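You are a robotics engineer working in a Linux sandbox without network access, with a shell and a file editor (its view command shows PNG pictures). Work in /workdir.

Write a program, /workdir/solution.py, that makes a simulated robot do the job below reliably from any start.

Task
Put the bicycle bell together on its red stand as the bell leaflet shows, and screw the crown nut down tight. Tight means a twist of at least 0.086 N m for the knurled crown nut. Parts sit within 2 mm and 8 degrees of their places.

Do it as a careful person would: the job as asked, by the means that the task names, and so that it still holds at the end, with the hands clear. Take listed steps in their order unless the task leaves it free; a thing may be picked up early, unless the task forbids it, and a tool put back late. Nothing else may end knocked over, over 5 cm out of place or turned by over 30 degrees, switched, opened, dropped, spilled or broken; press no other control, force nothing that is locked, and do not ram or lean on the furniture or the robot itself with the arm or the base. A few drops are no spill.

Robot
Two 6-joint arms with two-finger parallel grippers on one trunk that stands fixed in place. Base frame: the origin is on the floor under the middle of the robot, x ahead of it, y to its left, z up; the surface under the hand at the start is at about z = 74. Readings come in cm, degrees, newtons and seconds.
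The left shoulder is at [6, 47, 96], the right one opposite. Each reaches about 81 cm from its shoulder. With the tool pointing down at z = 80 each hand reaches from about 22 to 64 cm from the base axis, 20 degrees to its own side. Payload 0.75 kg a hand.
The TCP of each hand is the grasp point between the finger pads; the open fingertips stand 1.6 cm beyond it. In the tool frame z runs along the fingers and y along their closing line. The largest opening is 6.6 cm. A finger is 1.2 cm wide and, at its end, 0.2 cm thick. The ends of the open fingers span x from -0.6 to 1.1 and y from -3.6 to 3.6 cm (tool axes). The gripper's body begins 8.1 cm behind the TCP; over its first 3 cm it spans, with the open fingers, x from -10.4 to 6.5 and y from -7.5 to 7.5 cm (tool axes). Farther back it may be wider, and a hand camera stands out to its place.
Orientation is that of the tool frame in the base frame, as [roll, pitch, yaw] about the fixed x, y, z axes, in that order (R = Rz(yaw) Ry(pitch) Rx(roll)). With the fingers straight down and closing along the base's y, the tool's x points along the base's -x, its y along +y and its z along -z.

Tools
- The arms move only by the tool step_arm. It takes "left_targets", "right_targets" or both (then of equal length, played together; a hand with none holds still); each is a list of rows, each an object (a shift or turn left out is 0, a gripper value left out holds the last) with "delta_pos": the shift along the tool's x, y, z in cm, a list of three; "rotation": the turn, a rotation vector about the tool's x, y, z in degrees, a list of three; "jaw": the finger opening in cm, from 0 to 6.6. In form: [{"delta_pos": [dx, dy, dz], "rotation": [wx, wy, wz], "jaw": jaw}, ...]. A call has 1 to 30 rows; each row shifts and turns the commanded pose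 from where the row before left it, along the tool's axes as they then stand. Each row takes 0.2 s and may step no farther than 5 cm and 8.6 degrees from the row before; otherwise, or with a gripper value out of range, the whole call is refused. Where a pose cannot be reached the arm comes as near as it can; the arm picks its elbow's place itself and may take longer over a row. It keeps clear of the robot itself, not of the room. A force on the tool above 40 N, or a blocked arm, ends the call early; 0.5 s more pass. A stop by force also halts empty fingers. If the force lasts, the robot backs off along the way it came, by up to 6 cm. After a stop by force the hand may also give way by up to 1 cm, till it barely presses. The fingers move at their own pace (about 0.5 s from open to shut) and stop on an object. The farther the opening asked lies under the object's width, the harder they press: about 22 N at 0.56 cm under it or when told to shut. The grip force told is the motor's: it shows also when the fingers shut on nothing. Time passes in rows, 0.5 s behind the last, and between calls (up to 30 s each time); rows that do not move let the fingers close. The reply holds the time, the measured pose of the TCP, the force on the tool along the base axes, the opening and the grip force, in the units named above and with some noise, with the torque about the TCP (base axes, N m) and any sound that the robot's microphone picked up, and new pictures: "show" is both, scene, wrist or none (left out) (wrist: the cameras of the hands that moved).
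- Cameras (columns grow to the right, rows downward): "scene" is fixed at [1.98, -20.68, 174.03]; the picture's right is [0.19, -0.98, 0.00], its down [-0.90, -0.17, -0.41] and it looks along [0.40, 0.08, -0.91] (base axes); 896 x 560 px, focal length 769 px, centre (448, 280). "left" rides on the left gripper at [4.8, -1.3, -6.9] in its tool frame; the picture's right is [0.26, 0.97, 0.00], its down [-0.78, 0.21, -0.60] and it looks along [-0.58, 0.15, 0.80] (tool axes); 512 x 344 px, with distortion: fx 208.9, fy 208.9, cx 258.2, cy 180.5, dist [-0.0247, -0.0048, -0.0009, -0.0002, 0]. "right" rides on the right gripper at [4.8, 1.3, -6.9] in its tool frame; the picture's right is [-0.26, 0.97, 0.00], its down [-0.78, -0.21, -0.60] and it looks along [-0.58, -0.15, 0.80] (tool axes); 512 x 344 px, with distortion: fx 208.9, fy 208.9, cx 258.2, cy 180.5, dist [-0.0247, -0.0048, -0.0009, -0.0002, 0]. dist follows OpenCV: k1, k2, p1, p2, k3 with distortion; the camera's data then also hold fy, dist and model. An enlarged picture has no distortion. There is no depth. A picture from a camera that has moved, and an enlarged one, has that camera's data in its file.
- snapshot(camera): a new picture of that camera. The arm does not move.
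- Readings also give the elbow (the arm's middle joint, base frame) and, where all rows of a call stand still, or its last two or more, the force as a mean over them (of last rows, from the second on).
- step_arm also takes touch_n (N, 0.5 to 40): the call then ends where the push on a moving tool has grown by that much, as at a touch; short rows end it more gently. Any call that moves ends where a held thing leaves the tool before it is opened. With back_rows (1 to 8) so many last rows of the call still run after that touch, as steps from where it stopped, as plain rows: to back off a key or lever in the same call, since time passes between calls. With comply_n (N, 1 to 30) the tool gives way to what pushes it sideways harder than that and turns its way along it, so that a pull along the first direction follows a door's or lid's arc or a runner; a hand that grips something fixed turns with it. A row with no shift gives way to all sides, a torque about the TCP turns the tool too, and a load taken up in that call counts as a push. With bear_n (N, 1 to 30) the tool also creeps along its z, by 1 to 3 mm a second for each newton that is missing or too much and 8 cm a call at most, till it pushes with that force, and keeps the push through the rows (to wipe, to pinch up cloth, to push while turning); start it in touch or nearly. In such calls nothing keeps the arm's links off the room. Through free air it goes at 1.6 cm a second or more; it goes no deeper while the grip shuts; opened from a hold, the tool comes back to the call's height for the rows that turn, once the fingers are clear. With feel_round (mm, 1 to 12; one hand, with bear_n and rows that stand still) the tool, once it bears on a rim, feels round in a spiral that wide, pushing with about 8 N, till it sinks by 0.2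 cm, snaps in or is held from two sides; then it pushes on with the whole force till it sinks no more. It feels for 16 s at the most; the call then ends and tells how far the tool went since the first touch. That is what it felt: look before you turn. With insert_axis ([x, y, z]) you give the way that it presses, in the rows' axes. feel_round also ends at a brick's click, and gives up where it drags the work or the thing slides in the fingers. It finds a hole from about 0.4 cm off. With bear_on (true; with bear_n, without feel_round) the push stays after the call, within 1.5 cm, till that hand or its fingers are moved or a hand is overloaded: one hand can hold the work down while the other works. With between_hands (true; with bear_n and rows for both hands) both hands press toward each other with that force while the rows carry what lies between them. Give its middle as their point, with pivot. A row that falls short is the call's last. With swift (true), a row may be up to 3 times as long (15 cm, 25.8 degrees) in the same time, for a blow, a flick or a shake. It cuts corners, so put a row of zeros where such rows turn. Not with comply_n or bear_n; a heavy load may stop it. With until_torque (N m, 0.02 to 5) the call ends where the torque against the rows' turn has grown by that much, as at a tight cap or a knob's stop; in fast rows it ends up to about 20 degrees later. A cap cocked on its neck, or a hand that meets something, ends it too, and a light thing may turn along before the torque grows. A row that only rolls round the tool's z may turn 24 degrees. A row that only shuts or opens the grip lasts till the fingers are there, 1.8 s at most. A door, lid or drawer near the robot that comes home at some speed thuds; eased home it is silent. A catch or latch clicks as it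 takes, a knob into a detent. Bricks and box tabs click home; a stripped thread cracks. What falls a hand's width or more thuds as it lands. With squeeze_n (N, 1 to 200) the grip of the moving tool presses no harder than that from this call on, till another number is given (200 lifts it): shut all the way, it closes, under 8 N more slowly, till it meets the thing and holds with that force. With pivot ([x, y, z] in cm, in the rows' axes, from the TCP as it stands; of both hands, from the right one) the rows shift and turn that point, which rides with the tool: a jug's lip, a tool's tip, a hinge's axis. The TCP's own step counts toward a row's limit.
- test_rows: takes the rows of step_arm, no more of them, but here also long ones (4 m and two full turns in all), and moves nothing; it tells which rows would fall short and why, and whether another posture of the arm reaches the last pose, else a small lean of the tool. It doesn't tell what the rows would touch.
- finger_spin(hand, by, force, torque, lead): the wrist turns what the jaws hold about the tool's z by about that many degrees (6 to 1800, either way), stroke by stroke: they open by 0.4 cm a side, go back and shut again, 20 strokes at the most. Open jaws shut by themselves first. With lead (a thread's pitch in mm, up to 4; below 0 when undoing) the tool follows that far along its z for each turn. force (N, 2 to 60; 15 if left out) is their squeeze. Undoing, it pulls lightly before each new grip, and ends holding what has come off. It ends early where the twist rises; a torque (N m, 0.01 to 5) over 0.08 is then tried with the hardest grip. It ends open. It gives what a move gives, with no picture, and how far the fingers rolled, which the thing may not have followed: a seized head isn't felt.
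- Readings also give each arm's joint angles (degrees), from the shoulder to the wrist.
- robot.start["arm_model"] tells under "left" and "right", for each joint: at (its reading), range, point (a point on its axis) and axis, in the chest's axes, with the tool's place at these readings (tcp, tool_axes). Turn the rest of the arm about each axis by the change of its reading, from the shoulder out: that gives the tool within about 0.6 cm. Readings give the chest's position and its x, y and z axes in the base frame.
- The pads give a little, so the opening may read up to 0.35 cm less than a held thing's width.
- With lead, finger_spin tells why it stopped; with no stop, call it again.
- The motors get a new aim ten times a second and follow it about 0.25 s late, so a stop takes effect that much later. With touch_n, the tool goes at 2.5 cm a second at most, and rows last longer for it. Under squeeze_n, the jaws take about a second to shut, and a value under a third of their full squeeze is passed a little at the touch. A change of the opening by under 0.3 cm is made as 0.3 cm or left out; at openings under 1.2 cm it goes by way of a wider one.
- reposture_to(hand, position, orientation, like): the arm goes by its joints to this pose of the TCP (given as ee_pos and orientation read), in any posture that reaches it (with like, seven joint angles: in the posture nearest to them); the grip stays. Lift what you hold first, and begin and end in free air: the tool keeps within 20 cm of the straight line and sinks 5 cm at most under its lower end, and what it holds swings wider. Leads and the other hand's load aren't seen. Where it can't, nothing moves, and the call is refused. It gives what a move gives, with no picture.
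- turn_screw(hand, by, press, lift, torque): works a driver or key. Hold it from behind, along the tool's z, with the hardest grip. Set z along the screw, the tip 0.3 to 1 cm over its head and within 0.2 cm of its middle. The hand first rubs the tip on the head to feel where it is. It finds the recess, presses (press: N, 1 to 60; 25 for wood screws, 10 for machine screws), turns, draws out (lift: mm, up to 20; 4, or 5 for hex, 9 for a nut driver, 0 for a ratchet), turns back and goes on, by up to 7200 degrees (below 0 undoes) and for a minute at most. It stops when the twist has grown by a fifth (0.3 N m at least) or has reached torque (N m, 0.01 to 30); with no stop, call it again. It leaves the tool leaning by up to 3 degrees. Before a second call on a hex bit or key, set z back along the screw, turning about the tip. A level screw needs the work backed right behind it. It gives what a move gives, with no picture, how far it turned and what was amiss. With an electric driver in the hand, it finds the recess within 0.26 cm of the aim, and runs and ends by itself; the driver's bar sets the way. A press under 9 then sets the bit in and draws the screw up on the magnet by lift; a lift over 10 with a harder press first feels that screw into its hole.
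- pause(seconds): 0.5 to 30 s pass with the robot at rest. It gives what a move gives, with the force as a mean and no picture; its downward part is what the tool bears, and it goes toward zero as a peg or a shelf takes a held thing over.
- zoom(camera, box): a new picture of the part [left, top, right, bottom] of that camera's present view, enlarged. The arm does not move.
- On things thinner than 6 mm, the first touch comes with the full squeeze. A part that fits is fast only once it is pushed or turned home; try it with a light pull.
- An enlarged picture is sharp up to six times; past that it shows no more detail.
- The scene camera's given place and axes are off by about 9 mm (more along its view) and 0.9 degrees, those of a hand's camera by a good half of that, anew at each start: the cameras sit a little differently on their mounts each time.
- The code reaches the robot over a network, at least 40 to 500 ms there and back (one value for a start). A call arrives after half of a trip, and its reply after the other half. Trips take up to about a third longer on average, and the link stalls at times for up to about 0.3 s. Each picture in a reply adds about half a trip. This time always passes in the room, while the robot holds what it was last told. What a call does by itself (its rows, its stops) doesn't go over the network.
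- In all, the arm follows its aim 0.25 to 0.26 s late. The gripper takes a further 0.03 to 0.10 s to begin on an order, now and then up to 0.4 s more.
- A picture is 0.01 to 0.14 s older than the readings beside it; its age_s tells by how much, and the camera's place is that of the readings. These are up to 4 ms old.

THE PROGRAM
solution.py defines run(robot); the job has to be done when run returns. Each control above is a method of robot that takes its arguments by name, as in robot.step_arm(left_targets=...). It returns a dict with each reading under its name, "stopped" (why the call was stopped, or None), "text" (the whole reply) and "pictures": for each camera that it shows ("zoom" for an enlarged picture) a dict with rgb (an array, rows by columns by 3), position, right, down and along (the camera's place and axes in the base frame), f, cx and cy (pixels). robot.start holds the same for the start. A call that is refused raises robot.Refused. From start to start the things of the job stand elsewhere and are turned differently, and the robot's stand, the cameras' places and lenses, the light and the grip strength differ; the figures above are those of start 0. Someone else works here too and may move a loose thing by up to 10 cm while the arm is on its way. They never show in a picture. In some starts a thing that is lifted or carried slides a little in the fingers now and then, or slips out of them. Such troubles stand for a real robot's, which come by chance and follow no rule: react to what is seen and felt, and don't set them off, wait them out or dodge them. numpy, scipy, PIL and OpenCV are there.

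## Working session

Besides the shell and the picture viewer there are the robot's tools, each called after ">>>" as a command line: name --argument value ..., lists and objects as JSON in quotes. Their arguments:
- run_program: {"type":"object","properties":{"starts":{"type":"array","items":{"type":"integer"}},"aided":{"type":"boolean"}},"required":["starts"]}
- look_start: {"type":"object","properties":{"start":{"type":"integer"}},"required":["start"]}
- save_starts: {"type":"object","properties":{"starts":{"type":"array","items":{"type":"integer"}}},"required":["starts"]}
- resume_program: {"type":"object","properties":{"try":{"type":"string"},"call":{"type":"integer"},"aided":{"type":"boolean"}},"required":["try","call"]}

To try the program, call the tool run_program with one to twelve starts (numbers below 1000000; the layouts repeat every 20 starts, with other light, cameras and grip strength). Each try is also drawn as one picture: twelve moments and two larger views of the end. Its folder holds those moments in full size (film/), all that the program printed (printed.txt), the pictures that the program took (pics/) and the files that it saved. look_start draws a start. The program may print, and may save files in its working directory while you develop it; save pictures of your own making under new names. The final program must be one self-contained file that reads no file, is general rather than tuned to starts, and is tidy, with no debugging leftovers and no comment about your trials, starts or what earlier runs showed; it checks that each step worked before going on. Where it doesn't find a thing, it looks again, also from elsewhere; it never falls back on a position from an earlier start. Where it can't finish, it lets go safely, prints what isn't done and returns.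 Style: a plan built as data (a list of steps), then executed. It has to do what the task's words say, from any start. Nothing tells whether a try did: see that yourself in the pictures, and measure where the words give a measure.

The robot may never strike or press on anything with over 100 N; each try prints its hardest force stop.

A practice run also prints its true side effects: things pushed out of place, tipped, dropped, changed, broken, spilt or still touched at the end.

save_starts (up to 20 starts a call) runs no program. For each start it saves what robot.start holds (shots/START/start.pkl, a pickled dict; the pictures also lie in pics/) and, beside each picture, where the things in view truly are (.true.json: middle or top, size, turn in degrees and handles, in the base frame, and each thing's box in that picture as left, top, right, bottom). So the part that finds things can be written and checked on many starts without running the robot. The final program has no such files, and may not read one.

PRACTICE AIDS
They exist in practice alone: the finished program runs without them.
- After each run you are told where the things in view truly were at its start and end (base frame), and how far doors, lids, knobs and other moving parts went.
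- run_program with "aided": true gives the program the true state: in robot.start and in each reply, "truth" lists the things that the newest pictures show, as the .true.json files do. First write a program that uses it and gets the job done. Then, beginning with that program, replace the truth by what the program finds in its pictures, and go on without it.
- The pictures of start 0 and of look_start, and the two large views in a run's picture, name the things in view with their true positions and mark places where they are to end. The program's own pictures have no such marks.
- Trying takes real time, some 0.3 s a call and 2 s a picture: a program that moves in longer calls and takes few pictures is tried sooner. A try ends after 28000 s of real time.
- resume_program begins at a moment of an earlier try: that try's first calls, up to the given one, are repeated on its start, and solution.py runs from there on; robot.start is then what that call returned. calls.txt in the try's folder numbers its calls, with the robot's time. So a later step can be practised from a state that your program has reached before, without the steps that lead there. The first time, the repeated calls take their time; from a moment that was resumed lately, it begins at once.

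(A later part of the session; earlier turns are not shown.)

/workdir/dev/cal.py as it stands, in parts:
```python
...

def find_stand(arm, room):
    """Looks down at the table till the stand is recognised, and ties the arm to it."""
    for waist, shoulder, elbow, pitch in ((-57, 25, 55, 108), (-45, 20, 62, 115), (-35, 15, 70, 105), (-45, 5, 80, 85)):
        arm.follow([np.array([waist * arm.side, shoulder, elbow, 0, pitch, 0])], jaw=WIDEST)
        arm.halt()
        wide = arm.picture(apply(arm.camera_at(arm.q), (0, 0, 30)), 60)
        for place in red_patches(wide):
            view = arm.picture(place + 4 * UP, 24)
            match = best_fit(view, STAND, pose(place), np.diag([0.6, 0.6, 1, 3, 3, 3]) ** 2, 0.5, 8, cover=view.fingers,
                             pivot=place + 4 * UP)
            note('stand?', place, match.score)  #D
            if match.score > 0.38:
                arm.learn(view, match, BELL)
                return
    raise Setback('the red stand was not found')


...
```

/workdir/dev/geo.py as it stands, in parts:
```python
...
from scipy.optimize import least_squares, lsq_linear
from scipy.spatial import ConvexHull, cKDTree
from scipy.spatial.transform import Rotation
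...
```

```bash
cd /workdir && sed -i 's/from scipy.spatial import ConvexHull, cKDTree/from scipy.spatial import cKDTree/' dev/geo.py && sed -i 's/def find_stand(arm, room):/def find_stand(arm):/; s/    find_stand(arm, room)/    find_stand(arm)/' dev/cal.py && cat dev/geo.py dev/vis.py dev/dbg.py dev/arm.py
```

```text
"""Puts the bicycle bell together on its red stand and screws the crown nut down tight.

Each hand's camera finds the stand and is calibrated against it. Models of the parts are then fitted to enlarged
pictures: to find a part, to measure how it lies in the fingers, and to check that it sits in its place.
PLAN, near the end, lists the steps in the order of the leaflet.

Lengths are in cm and angles in degrees. A pose is a 4 x 4 matrix, and a step is a shift followed by a rotation vector.
"""
from collections import namedtuple

import cv2
import numpy as np
from numpy.lib.stride_tricks import sliding_window_view
from scipy.optimize import least_squares, lsq_linear
from scipy.spatial import cKDTree
from scipy.spatial.transform import Rotation

UP = np.array([0.0, 0.0, 1.0])
RNG = np.random.default_rng(0)


# ---------------------------------------------------------------- poses

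def unit(v):
    v = np.asarray(v, float)
    return v / np.maximum(np.linalg.norm(v, axis=-1, keepdims=True), 1e-12)


def turn(vector):
    return Rotation.from_rotvec(np.array(vector, float), degrees=True).as_matrix()


def turn_vector(matrix):
    return Rotation.from_matrix(matrix).as_rotvec(degrees=True)


def pose(position=(0, 0, 0), axes=np.eye(3)):
    result = np.zeros(np.broadcast_shapes(np.shape(position)[:-1], np.shape(axes)[:-2]) + (4, 4))
    result[..., :3, :3], result[..., :3, 3], result[..., 3, 3] = axes, position, 1
    return result


def about(axis, angle):
    """The pose, or the poses, turned about the x (0), y (1) or z (2) axis."""
    i, j = (axis + 1) % 3, (axis + 2) % 3
    result = pose(np.zeros(np.shape(angle) + (3,)))
    result[..., i, i] = result[..., j, j] = np.cos(np.radians(angle))
    result[..., j, i] = np.sin(np.radians(angle))
    result[..., i, j] = -result[..., j, i]
    return result


def spun(yaw, position=(0, 0, 0)):
    return pose(position) @ about(2, yaw)


def inverse(a):
    return np.linalg.inv(a)


def apply(a, points):
    """Points moved by a pose; a stack of poses gives a stack of results."""
    points = np.asarray(points, float)
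    shift = a[..., :3, 3] if a.ndim == 2 or points.ndim == 1 else a[..., None, :3, 3]
    return points @ np.swapaxes(a[..., :3, :3], -1, -2) + shift


def nudge(step, pivot):
    """The motion that turns by step[3:] about the pivot and then shifts by step[:3]."""
    axes = turn(step[3:])
    return pose(pivot + step[:3] - axes @ pivot, axes)


def gap(a, b, pivot):
    """The step that takes the pose b to the pose a."""
    motion = a @ inverse(b)
    return np.r_[apply(motion, pivot) - pivot, turn_vector(motion[:3, :3])]


def between(start, end, count):
    """Poses on the straight way from one pose to another, without the first."""
    step = gap(end, start, start[:3, 3])
    return np.array([nudge(step * k / count, start[:3, 3]) @ start for k in range(1, count + 1)])


def raised(a, height):
    return pose(UP * height) @ a


def drawn_back(hand, height):
    """A pose of the hand, raised at right angles to its closing line."""
    return pose(height * unit(UP - hand[2, 1] * hand[:3, 1])) @ hand


def slant(a):
    return np.degrees(np.arccos(np.clip(a[..., 2, 2], -1, 1)))


def heading(a):
    return np.degrees(np.arctan2(a[1, 0] - a[0, 1], a[0, 0] + a[1, 1]))


def wrap(angle, period=360):
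    return (angle + period / 2) % period - period / 2


# ---------------------------------------------------------------- meshes

class Mesh:
    """Triangles, and edges as (start, end, normal of one face, normal of the other).

    An edge's weights say how much it counts in a picture as an outline and as a crease."""

    def __init__(self, triangles, edges, weights):
        self.triangles, self.edges, self.weights = triangles, edges, weights

    def __add__(self, other):
        return Mesh(np.concatenate([self.triangles, other.triangles]), np.concatenate([self.edges, other.edges]),
                    np.concatenate([self.weights, other.weights]))

    def at(self, where):
        edges = self.edges @ where[:3, :3].T
        edges[:, :2] += where[:3, 3]
        return Mesh(apply(where, self.triangles), edges, self.weights)

    def weighted(self, factor):
        return Mesh(self.triangles, self.edges, self.weights * factor)

    def over(self, height):
        return Mesh(self.triangles[self.triangles[..., 2].max(1) > height], self.edges, self.weights)

    def cloud(self, spacing):
        """Points spread over the surface."""
        a, b, c = self.triangles.transpose(1, 0, 2)
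        area = np.cumsum(np.linalg.norm(np.cross(b - a, c - a), axis=1)) / 2
        count = int(4 * area[-1] / spacing ** 2) + 1
        face = np.searchsorted(area, np.linspace(0, area[-1], count, endpoint=False))
        share = np.random.default_rng(0).dirichlet([1, 1, 1], count)
        points = np.concatenate([np.einsum('nk,nkd->nd', share, self.triangles[face]), a])
        return points[np.unique(np.round(points / spacing), axis=0, return_index=True)[1]]


def join(meshes):
    return sum(meshes[1:], meshes[0])


def loft(rings, crease=0.6):
    """The skin over a stack of anticlockwise rings of points."""
    a = np.asarray(rings, float)
    b = np.roll(a, -1, axis=1)
    normal = unit(np.cross(b[1:] - a[:-1], a[1:] - b[:-1]))
    edges = np.concatenate([np.stack(group, axis=2).reshape(-1, 4, 3) for group in (
        (a[1:-1], b[1:-1], normal[:-1], normal[1:]), (a[:-1], a[1:], np.roll(normal, 1, axis=1), normal))])
    bend = np.sum(edges[:, 2] * edges[:, 3], axis=1)
    real = (np.linalg.norm(edges[:, 0] - edges[:, 1], axis=1) > 1e-6) & (bend < 0.99999)
    triangles = np.concatenate([np.stack(group, axis=2).reshape(-1, 3, 3) for group in (
        (a[:-1], b[:-1], b[1:]), (a[:-1], b[1:], a[1:]))])
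    sides = triangles[:, 1:] - triangles[:, :1]
    solid = np.linalg.norm(np.cross(sides[:, 0], sides[:, 1]), axis=1) > 1e-9
    weights = np.stack([np.ones(len(edges)), crease * (bend < 0.82)], axis=1)
    return Mesh(triangles[solid], edges[real], weights[real])


def circle(count, start=0.0, end=360.0):
    angle = np.radians(np.linspace(start, end, count, endpoint=end - start < 360))
    return np.stack([np.cos(angle), np.sin(angle)], axis=1)


def lathe(profile, centre=(0, 0), count=24, crease=0.6):
    """A solid of revolution from (radius, z) pairs, which run outward below and inward above."""
    return loft([np.c_[radius * circle(count) + centre, np.full(count, z)] for radius, z in profile], crease)


def tube(inner, outer, bottom, top, centre=(0, 0), count=24):
    return lathe([(inner, bottom), (outer, bottom), (outer, top), (inner, top), (inner, bottom), (outer, bottom)],
                 centre, count)


def bush(inner, outer, top, chamfer=0.035):
    return lathe([(inner, 0), (outer, 0), (outer, top - chamfer), (outer - chamfer, top), (inner + chamfer, top),
                  (inner, top - chamfer), (inner, 0), (outer, 0)], count=32)


def pin(radius, bottom, top, chamfer, centre=(0, 0)):
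    profile = [(0, bottom), (radius, bottom), (radius, top - chamfer), (radius - chamfer, top), (0, top)]
    return lathe(profile, centre, 20)


def prism(outline, bottom, top, middle=None):
    """An upright solid whose whole outline can be seen from its middle."""
    outline = np.asarray(outline, float)
    middle = np.tile(outline.mean(axis=0) if middle is None else middle, (len(outline), 1))
    layers = ((middle, bottom), (outline, bottom), (outline, top), (middle, top))
    return loft([np.c_[ring, np.full(len(ring), z)] for ring, z in layers])


def teeth(angles, pitch, root, tip, foot, crest):
    """The outline of teeth that stand at these angles; foot and crest are their widths as shares of the pitch."""
    angle = np.radians(np.add.outer(angles, pitch / 2 * np.array([-foot, -crest, crest, foot])))
    radius = np.array([root, tip, tip, root])
    return np.stack([radius * np.cos(angle), radius * np.sin(angle)], axis=-1).reshape(-1, 2)


def cog(count, bore, root, tip, foot, crest, height):
    rim = teeth(np.arange(count) * 360 / count, 360 / count, root, tip, foot, crest)
    hole = bore * unit(rim)
    layers = ((hole, 0), (rim, 0), (rim, height), (hole, height), (hole, 0), (rim, 0))
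    mesh = loft([np.c_[ring, np.full(len(ring), z)] for ring, z in layers])
    upright = np.abs(mesh.edges[:, 0, 2] - mesh.edges[:, 1, 2]) > 0
    return mesh.weighted(np.where(upright, 0.25, 1)[:, None])


def box(x0, x1, y0, y1, z0, z1):
    return prism([(x0, y0), (x1, y0), (x1, y1), (x0, y1)], z0, z1)


def soft_box(x0, x1, y0, y1, z0, z1, radius):
    """A box with rounded edges, which show only in its outline."""
    corners = np.repeat([(x1 - radius, y1 - radius), (x0 + radius, y1 - radius),
                         (x0 + radius, y0 + radius), (x1 - radius, y0 + radius)], 3, axis=0)
    outward = np.concatenate([circle(3, start, start + 90) for start in (0, 90, 180, 270)])
    layers = [(corners + outward * radius * c, (z0 + radius if k < 3 else z1 - radius) + radius * s)
              for k, (c, s) in enumerate(np.r_[circle(3, -80, 0), circle(3, 0, 80)])]
    middle = np.tile(corners.mean(axis=0), (12, 1))
    return loft([np.c_[ring, np.full(12, z)] for ring, z in [(middle, z0), *layers, (middle, z1)]], 0)


# ---------------------------------------------------------------- pictures

# How much a picture's pose strays from the arm's readings, as a covariance of steps.
WOBBLE = np.diag([0.03, 0.03, 0.03, 0.1, 0.1, 0.1]) ** 2


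def camera_pose(picture):
    left, _, right = np.linalg.svd(np.transpose([picture['right'], picture['down'], picture['along']]))
    return pose(picture['position'], left @ right)


class View:
    """A picture without distortion, and the pose of the camera that took it."""

    def __init__(self, picture, camera):
        self.rgb, self.camera = picture['rgb'], camera
        self.f, self.centre = picture['f'], np.array([picture['cx'], picture['cy']]) - 0.5
        self.size = np.array(self.rgb.shape[1::-1])
        smooth = cv2.GaussianBlur(self.rgb.astype(np.float32), (0, 0), 1.0)
        self.slopes = [cv2.Sobel(smooth, cv2.CV_32F, dx, 1 - dx, scale=1 / 8) for dx in (1, 0)]

    @property
    def eye(self):
        return self.camera[:3, 3]

    def project(self, points):
        """Pixels and depths."""
        local = apply(inverse(self.camera), points)
        return self.centre + self.f * local[..., :2] / np.maximum(local[..., 2:], 0.1), local[..., 2]

    def rays(self, pixels):
        flat = (np.asarray(pixels, float) - self.centre) / self.f
        return np.concatenate([flat, np.ones_like(flat[..., :1])], axis=-1) @ self.camera[:3, :3].T

    def on_level(self, pixels, z):
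        rays = self.rays(pixels)
        return self.eye + rays * (z - self.eye[2]) / rays[..., 2:]

    def inside(self, pixels, margin=3):
        return np.all((pixels >= margin) & (pixels < self.size - 1 - margin), axis=-1)

    def facing(self, mesh):
        """The mesh's triangles that face the camera, as pixels and depths."""
        a, b, c = mesh.triangles.transpose(1, 0, 2)
        pixels, depth = self.project(mesh.triangles[np.sum(np.cross(b - a, c - a) * (self.eye - a), 1) > 0])
        keep = (depth.min(1) > 0.5) & np.all((pixels.max(1) > 0) & (pixels.min(1) < self.size), axis=1)
        return pixels[keep], depth[keep]

    def hidden(self, points, mesh):
        pixels, depth = self.project(points)
        corners, corner_depth = self.facing(mesh)
        low, high = corners.min(1), corners.max(1)
        u, v = pixels[:, :1], pixels[:, 1:]
        i, j = np.nonzero((u > low[:, 0]) & (u < high[:, 0]) & (v > low[:, 1]) & (v < high[:, 1]))
        spokes = corners[j] - pixels[i, None]
        a, b = np.roll(spokes, -1, axis=1), np.roll(spokes, -2, axis=1)
        share = a[..., 1] * b[..., 0] - a[..., 0] * b[..., 1]
        share /= np.maximum(share.sum(1, keepdims=True), 1e-9)
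        covered = (share.min(1) >= 0) & (np.sum(share / corner_depth[j], 1) * (depth[i] - 0.04) > 1)
        return np.isin(np.arange(len(points)), i[covered])

    def mask(self, mesh):
        image = np.zeros(self.rgb.shape[:2], np.uint8)
        for corners in np.round(self.facing(mesh)[0] * 8).astype(np.int32):
            cv2.fillConvexPoly(image, corners, 1, shift=3)
        return image > 0

    def outline(self, mesh, cover=None, spacing=4.0):
        """Points on the edges that can be seen: points, normals in the picture, weights, edge numbers, shares."""
        start, end, left, right = mesh.edges.transpose(1, 0, 2)
        sight = self.eye - (start + end) / 2
        faces = (np.sum(left * sight, 1) > 0).astype(int) + (np.sum(right * sight, 1) > 0)
        weight = np.where(faces == 1, mesh.weights[:, 0], mesh.weights[:, 1] * (faces == 2))
        (a, depth_a), (b, depth_b) = self.project(start), self.project(end)
        length = np.linalg.norm(b - a, axis=1) * (weight > 0) * (np.minimum(depth_a, depth_b) > 1)
        total = np.cumsum(length)
        marks = np.arange(spacing / 2, total[-1], spacing)
        edge = np.searchsorted(total, marks)
        share = 1 - (total[edge] - marks) / length[edge]
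        points = start[edge] + (end - start)[edge] * share[:, None]
        keep = self.inside(self.project(points)[0])
        keep[keep] = ~self.hidden(points[keep], mesh if cover is None else mesh + cover)
        edge = edge[keep]
        return points[keep], unit((b - a)[edge])[:, ::-1] * (1, -1), weight[edge], edge, share[keep]

    def steps(self, points, normals, reach):
        """Where colour steps lie along each normal, in pixels from the point, and how clear they are (0 to 1)."""
        offsets = np.arange(-reach - 1, reach + 2)
        grid = (self.project(points)[0][:, None] + offsets[:, None] * normals[:, None]).astype(np.float32)
        gx, gy = (cv2.remap(slope, grid, None, cv2.INTER_LINEAR) for slope in self.slopes)
        nx, ny = normals.T[:, :, None, None]
        across, along = np.linalg.norm(gx * nx + gy * ny, axis=2), np.linalg.norm(gy * nx - gx * ny, axis=2)
        before, here, after = across[:, :-2], across[:, 1:-1], across[:, 2:]
        peak = (here >= before) & (here > after)
        clear = np.maximum(here - 1.3 * along[:, 1:-1], 0) ** 2
        fine = np.clip((after - before) / np.maximum(2 * (2 * here - before - after), 1e-6), -0.5, 0.5)
        return offsets[1:-1] + fine, peak * clear / (clear + 25)

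    def rates(self, points, normals, pivot):
        """How far each point moves along its normal, in pixels, for each part of a step about the pivot."""
        pixels, depth = self.project(points)
        inward = -np.sum(normals * (pixels - self.centre), 1) / self.f
        push = np.c_[normals, inward] @ self.camera[:3, :3].T * (self.f / depth[:, None])
        return np.c_[push, np.radians(np.cross(points - pivot, push))]


class Match:
    """Where a mesh fits the pictures, how much of its edge length is found there, and how sure that place is."""

    def __init__(self, where, score=0.0, count=0, information=None):
        self.pose, self.score, self.count, self.information = where, score, count, information
< truncated lines 339-547 >
....upper, self.fore, self.last = np.linalg.norm(links, axis=1)
        self.bend = np.degrees(np.arccos(unit(elbow - shoulder)[2])) - model['at'][1]
        self.root = pose(np.round(start['chest position'], 1) + shoulder)

    def forward(self, q):
        waist, shoulder, elbow, roll, pitch, spin = np.moveaxis(q, -1, 0)
        return (about(2, waist) @ about(1, shoulder + self.bend) @ pose(UP * self.upper) @ about(1, elbow - self.bend)
                @ pose(UP * self.fore) @ about(2, roll) @ about(1, pitch) @ about(2, spin) @ pose(UP * self.last))

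    def backward(self, tool):
        x, y, z = np.moveaxis(tool[..., :3, 3] - self.last * tool[..., :3, 2], -1, 0)
        span, waist, lean = np.sqrt(x * x + y * y + z * z), np.arctan2(y, x), np.arctan2(np.hypot(x, y), z)
        rise, fall = (np.arccos(np.clip((a * a + span * span - b * b) / (2 * a * span), -1, 1))
                      for a, b in ((self.upper, self.fore), (self.fore, self.upper)))
        w = np.swapaxes(about(2, np.degrees(waist)) @ about(1, np.degrees(lean + fall)), -1, -2) @ tool
        angles = [waist, lean - rise, rise + fall, np.arctan2(w[..., 1, 2], w[..., 0, 2]),
                  np.arccos(np.clip(w[..., 2, 2], -1, 1)), np.arctan2(w[..., 2, 1], -w[..., 2, 0])]
        return np.degrees(np.stack(angles, axis=-1)) + [0, -self.bend, self.bend, 0, 0, 0]

    def allows(self, q):
        """Whether the joints are within their ranges and the gripper is clear of the pedestal."""
        hand = self.forward(q) @ TIPS
        edge = (self.PEDESTAL - hand[..., None, :3, 3] * (1, 0, 1)) @ hand[..., :3, :3]
        return np.all((q > self.LOW) & (q < self.HIGH), axis=-1) & (gripper_distance(edge, 0, WIDEST).min(-1) > 0.2)

    def holding(self, q):
        """The aim that just bears the arm's weight, and how far it may stray before friction lets a joint slide."""
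        def height(q):
            elbow = self.upper * np.cos(np.radians(q[..., 1] + self.bend))
            return 0.384 * elbow + apply(self.forward(q), (-0.5, 0, -13.5))[..., 2]

        lift = (height(q[..., None, :] + 0.01 * np.eye(6)) - height(q)[..., None]) / 0.01 * self.SOFTNESS
        return q + lift, self.FRICTION + 0.7 * np.abs(lift)


class Arm:
    """One arm, seen in the world frame: the stand's, with its origin on the board under the bell.

    The joints' offsets and the places of shoulder and camera are learnt from pictures of the stand."""

    DOUBT = np.array([2, 0.5, 0.5, 4, 2.5, 2.5, 0.5, 0.5, 0.6, 0.7, 0.7, 0.7, 10, 10, 1, 0.3, 0.3, 1])

    def __init__(self, robot, hand):
        self.robot, self.hand, self.side = robot, hand, 1 if hand == 'left' else -1
        self.chain, self.signs = Chain(robot.start, hand), np.array([-self.side, 1, 1, -self.side, 1, -self.side])
        self.read(robot.start)
        self.aim = self.q.copy()
        self.lens = robot.start['pictures'][hand]
        self.given_mount = inverse(self.chain.root @ self.chain.forward(self.q)) @ camera_pose(self.lens)
        self.palm = inverse(self.given_mount) @ TIPS
        self.given_root, self.sightings = pose(-WORKPLACE) @ self.chain.root, []
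        self.errors, self.covariance = np.zeros(18), np.diag(self.DOUBT ** 2)
        self.world, self.load, self.held, self.width = pose(), None, None, None

    def read(self, reply):
        """Merges the readings of the joints and of the tool's pose, both of which are rounded."""
        axes = Rotation.from_euler('xyz', reply[f'{self.hand}_orientation'], degrees=True).as_matrix()
        tool = inverse(self.chain.root) @ pose(reply[f'{self.hand}_ee_pos'], axes)
        q = np.delete(reply[f'{self.hand}_joint angles'], 2) * self.signs
        weight = np.array([4, 4, 4, 0.8, 0.8, 0.8])
        rates = joint_rates(self.chain.forward, q, tool[:3, 3]) * weight[:, None]
        misfit = gap(tool, self.chain.forward(q), tool[:3, 3]) * weight
        self.q = q + np.linalg.solve(rates.T @ rates + np.eye(6), rates.T @ misfit)
        self.jaw, self.squeeze, self.reply = reply[f'{self.hand}_width'], reply[f'{self.hand}_grip_force'], reply
        self.time = reply['t']  #D

    # Calibration

    def links(self, errors):
        """The shoulder in the world and the camera on the tool."""
        return (self.world @ nudge(errors[12:], self.given_root[:3, 3]) @ self.given_root,
                nudge(errors[6:12], self.given_mount[:3, 3]) @ self.given_mount)

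    def camera_at(self, q, errors=None):
        errors = self.errors if errors is None else errors
        root, mount = self.links(errors)
        return root @ self.chain.forward(q + errors[:6]) @ mount

    def hand_at(self, q):
        return self.camera_at(q) @ self.palm

    def joints_for(self, hand):
        root, mount = self.links(self.errors)
        return self.chain.backward(inverse(root) @ hand @ inverse(mount @ self.palm)) - self.errors[:6]

    def joints_on_from_here(self, hands):
        q = self.joints_for(hands)
        if np.abs(q - self.q).max() > 180:
            raise Setback('the wrist cannot turn so far')
        return q

    def wrench(self, point, spin):
        """The hand with the last joint's axis through a point, leaning from the vertical no more than it must."""
        x, y, _ = point - self.shoulder
        hands = (spun(np.degrees(np.arctan2(y, x)), point) @ about(1, 180 - np.arange(25)) @ about(2, spin)
                 @ pose(-UP * TIPS[2, 3]) @ self.links(self.errors)[1] @ self.palm)
        return hands[np.argmax(self.joints_for(hands)[:, 2] > 40)]

    def strain(self, hands):
        """How ill the arm's posture suits fine work at these poses; infinite where it can't reach."""
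        q = self.joints_for(hands)
        _, _, elbow, roll, pitch, spin = np.moveaxis(q, -1, 0)
        excess = np.maximum([(62 - elbow) / 14, (45 - elbow) / 4, np.abs(roll) / 60, (36 - pitch) / 14,
                             (pitch - 105) / 10, (np.abs(spin) - 152) / 10], 0)
        return np.where(self.chain.allows(q), np.sum(excess ** 2, axis=0), np.inf)

    def obliquity(self, hands):
        """The angle from the vertical at which the camera sees the fingertips."""
        return np.degrees(np.arccos(hands[..., 2, :3] @ unit(inverse(self.palm)[:3, 3])))

    @property
    def shoulder(self):
        return self.links(self.errors)[0][:3, 3]

    @property
    def pose(self):
        return self.hand_at(self.q)

    @property
    def twist(self):
        """The torque that works against a clockwise turn of the tool."""
        return -self.chain.forward(self.q)[:3, 2] @ self.reply[f'{self.hand}_moment']

    def doubt(self, q, pivot):
        """The covariance of a thing's pose, as this camera would see it."""
        here = self.camera_at(q)
        rates = np.transpose([gap(self.camera_at(q, self.errors + 0.01 * e), here, pivot) / 0.01 for e in np.eye(18)])
        return rates @ self.covariance @ rates.T + WOBBLE

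    def learn(self, view, match, pivot):
        """Takes in where a picture shows the stand."""
        weight = np.linalg.cholesky(inverse(inverse(match.information + 1e-3 * np.eye(6)) + WOBBLE)).T
        self.sightings.append((view.q, inverse(match.pose) @ view.camera, weight))
        joints = np.array([q for q, _, _ in self.sightings])

        def misfit(errors):
            pairs = zip(self.sightings, self.camera_at(joints, errors))
            return np.concatenate([errors / self.DOUBT]
                                  + [weight @ gap(seen, camera, pivot) for (_, seen, weight), camera in pairs])

        result = least_squares(misfit, self.errors, loss='soft_l1', f_scale=3, max_nfev=12)
        self.errors, self.covariance = result.x, inverse(result.jac.T @ result.jac + np.diag(0.01 / self.DOUBT ** 2))
        note('learn', self.hand, match.score, gap(self.sightings[-1][1], view.camera, pivot), gap(self.sightings[-1][1], self.camera_at(view.q), pivot))  #D

    # Pictures

    def picture(self, point, span):
        """An enlarged picture that shows about this many cm around the point, from top to bottom."""
        camera, lens = self.camera_at(self.q), self.lens
        local, size = apply(inverse(camera), point), np.array(lens['rgb'].shape[1::-1]) / 2
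        half = size * np.clip(lens['f'] * span / local[2] / (2 * size[1]), 1 / 6, 1)
        middle = np.clip([lens['cx'], lens['cy']] + lens['f'] * local[:2] / local[2], half, 2 * size - half)
        reply = self.robot.zoom(camera=self.hand, box=np.r_[middle - half, middle + half].tolist())
        view = View(reply['pictures']['zoom'], camera)
        view.q, view.hand = self.q, self.pose
        view.fingers = fingers(self.jaw).at(view.hand)
        record(self, view)  #D
        return view

    # Motion

    def rows(self, aims):
        poses = self.chain.forward(np.array([self.aim, *aims]))
        return [{'delta_pos': step[:3, 3].round(4).tolist(), 'rotation': turn_vector(step[:3, :3]).round(4).tolist()}
                for step in inverse(poses[:-1]) @ poses[1:]]

    def send(self, aims, jaw=None, **options):
        rows = self.rows(aims)
        if jaw is not None:
            rows[0]['jaw'] = float(np.clip(jaw, 0, WIDEST))
        for first in range(0, len(rows), 30):
            self.read(self.robot.step_arm(**{f'{self.hand}_targets': rows[first:first + 30]}, **options))
            self.aim = aims[:first + 30][-1]
            trace(self)  #D
            if self.reply['stopped']:
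                reason = self.reply['stopped']
                self.halt()
                raise Setback(reason)

    def take_aim(self, aim):
        """Sets the commanded pose outright, whereas rows only move it on from wherever it is."""
        tool = self.chain.root @ self.chain.forward(aim)
        angles = Rotation.from_matrix(tool[:3, :3]).as_euler('xyz', degrees=True)
        try:
            reply = self.robot.reposture_to(hand=self.hand, position=tool[:3, 3].tolist(), orientation=angles.tolist(),
                                            like=np.insert(aim * self.signs, 2, 0).tolist())
        except self.robot.Refused:
            note('   refused')  #D
            reply = self.robot.step_arm(**{f'{self.hand}_targets': self.rows(np.linspace(self.aim, aim, 4)[1:])})
        self.read(reply)
        self.aim = aim
        trace(self)  #D

    def halt(self):
        """Aims so that the joints creep no further."""
        self.take_aim(self.chain.holding(self.q)[0])
        self.wait(0.5)

    def follow(self, path, speed=1.0, **options):
        """Moves through the joint angles of a path, starting and ending gently and aiming ahead of the friction."""
        corners = np.array([self.q, *path])
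        path = np.concatenate([np.linspace(a, b, int(np.abs(b - a).max() / 2) + 2)
                               for a, b in zip(corners, corners[1:])])
        tools = self.chain.forward(path)
        steps = inverse(tools[:-1]) @ tools[1:]
        strides = np.maximum.reduce([np.linalg.norm(steps[:, :3, 3], axis=1) / 3.0,
                                     np.linalg.norm(turn_vector(steps[:, :3, :3]), axis=1) / 6.0,
                                     np.abs(np.diff(path, axis=0)).max(1) / 7.5])
        length = np.r_[0, np.cumsum(1e-9 + strides)]
        count = int(length[-1] / speed + 4.5)
        pace = np.minimum(np.minimum(np.arange(count) + 0.5, np.arange(count)[::-1] * 0.8 + 0.3), 3)
        marks = length[-1] * np.r_[0, 0, np.cumsum(pace)] / pace.sum()
        path = np.transpose([np.interp(marks, length, column) for column in path.T])
        aims, play = self.chain.holding(path)
        lead = self.aim - aims[0]
        for k, travel in enumerate(path[np.minimum(np.arange(len(path)) + 2, len(path) - 1)] - path):
            lead = np.clip(lead + np.clip(10 * travel, -0.7, 0.7), -0.88 * play[k], 0.88 * play[k])
            aims[k] += lead
        self.send(aims, **options)

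    def shift(self, goal, speed=0.2, **options):
        """A short straight move."""
        self.follow(self.joints_on_from_here(between(self.pose, goal, 4)), speed, **options)

    def grip(self, jaw, **options):
        self.send([self.aim] * 3, jaw, **options)

    def spin(self, angle, pace, **options):
        """Turns the last joint alone, by so many degrees a row, and tells whether nothing stopped it."""
        try:
            self.send(np.linspace(self.aim, self.aim + angle * np.eye(6)[5], int(abs(angle) / pace) + 2)[1:], **options)
        except Setback:
            return False
        return True

    def error(self, target, point):
        return gap(target, self.pose, apply(self.pose, point))

    def slide(self, target):
        """A short quick move, good to about a millimetre."""
        goal = self.joints_on_from_here(target)
        aim, play = self.chain.holding(goal)
        self.take_aim(aim + np.clip(8 * (goal - self.q), -0.92 * play, 0.92 * play))
        self.wait(0.5)

    def creep(self, error, point):
        """Aims within the friction of the big joints, so that a point of the hand slowly makes up an error."""
        rates = joint_rates(self.hand_at, self.q, apply(self.pose, point))
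        aim, play = self.chain.holding(self.q)
        scatter = np.linalg.norm(inverse(rates) * np.repeat([0.02, 0.11], 3), axis=1)
        push = np.maximum(0.9 * play - 1.1 * scatter, 0.02)[:3]
        weight = np.array([100, 100, 35])
        system = np.r_[weight[:, None] * rates[:3, :3] * push * 4 / self.chain.CREEP[:3], 0.25 * np.eye(3)]
        aim[:3] += push * lsq_linear(system, np.r_[weight * np.clip(error[:3], -0.12, 0.12), 0, 0, 0], (-1, 1)).x
        self.take_aim(aim)

    def wait(self, seconds):
        self.read(self.robot.pause(seconds=seconds))
        trace(self)  #D

    def settle(self, target, across, along, point=(0, 0, 0), slides=4, rounds=50):
        """Brings a point of the hand to within these distances of its target, sideways and in height; returns the miss.

        Each new aim jolts the wrist a little, so an aim is kept for as long as it helps."""
        self.wait(0.5)
        last = -np.inf
        t0, aims = self.time, 0  #D
        for _ in range(rounds):
            error = self.error(target, point)
            side, height, angle = np.linalg.norm(error[:2]), abs(error[2]), np.linalg.norm(error[3:])
            miss = (side / 0.03) ** 2 + height / 0.05
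            if slides and (side > max(across, 0.16) or height > max(along, 0.25) or angle > 1.0):
                self.slide(target)
                slides, last = slides - 1, -np.inf
            elif side < across and height < along and last < np.inf:
                break
            elif miss < last - 0.15:
                self.wait(1.5)
                last = miss
            else:
                self.creep(error, point)
                last = np.inf
                aims += 1  #D
        note('   settled', _, 'slides left', slides, 'aims', aims, 's', int(self.time - t0), error)  #D
        return np.linalg.norm(self.error(target, point)[:3])
```

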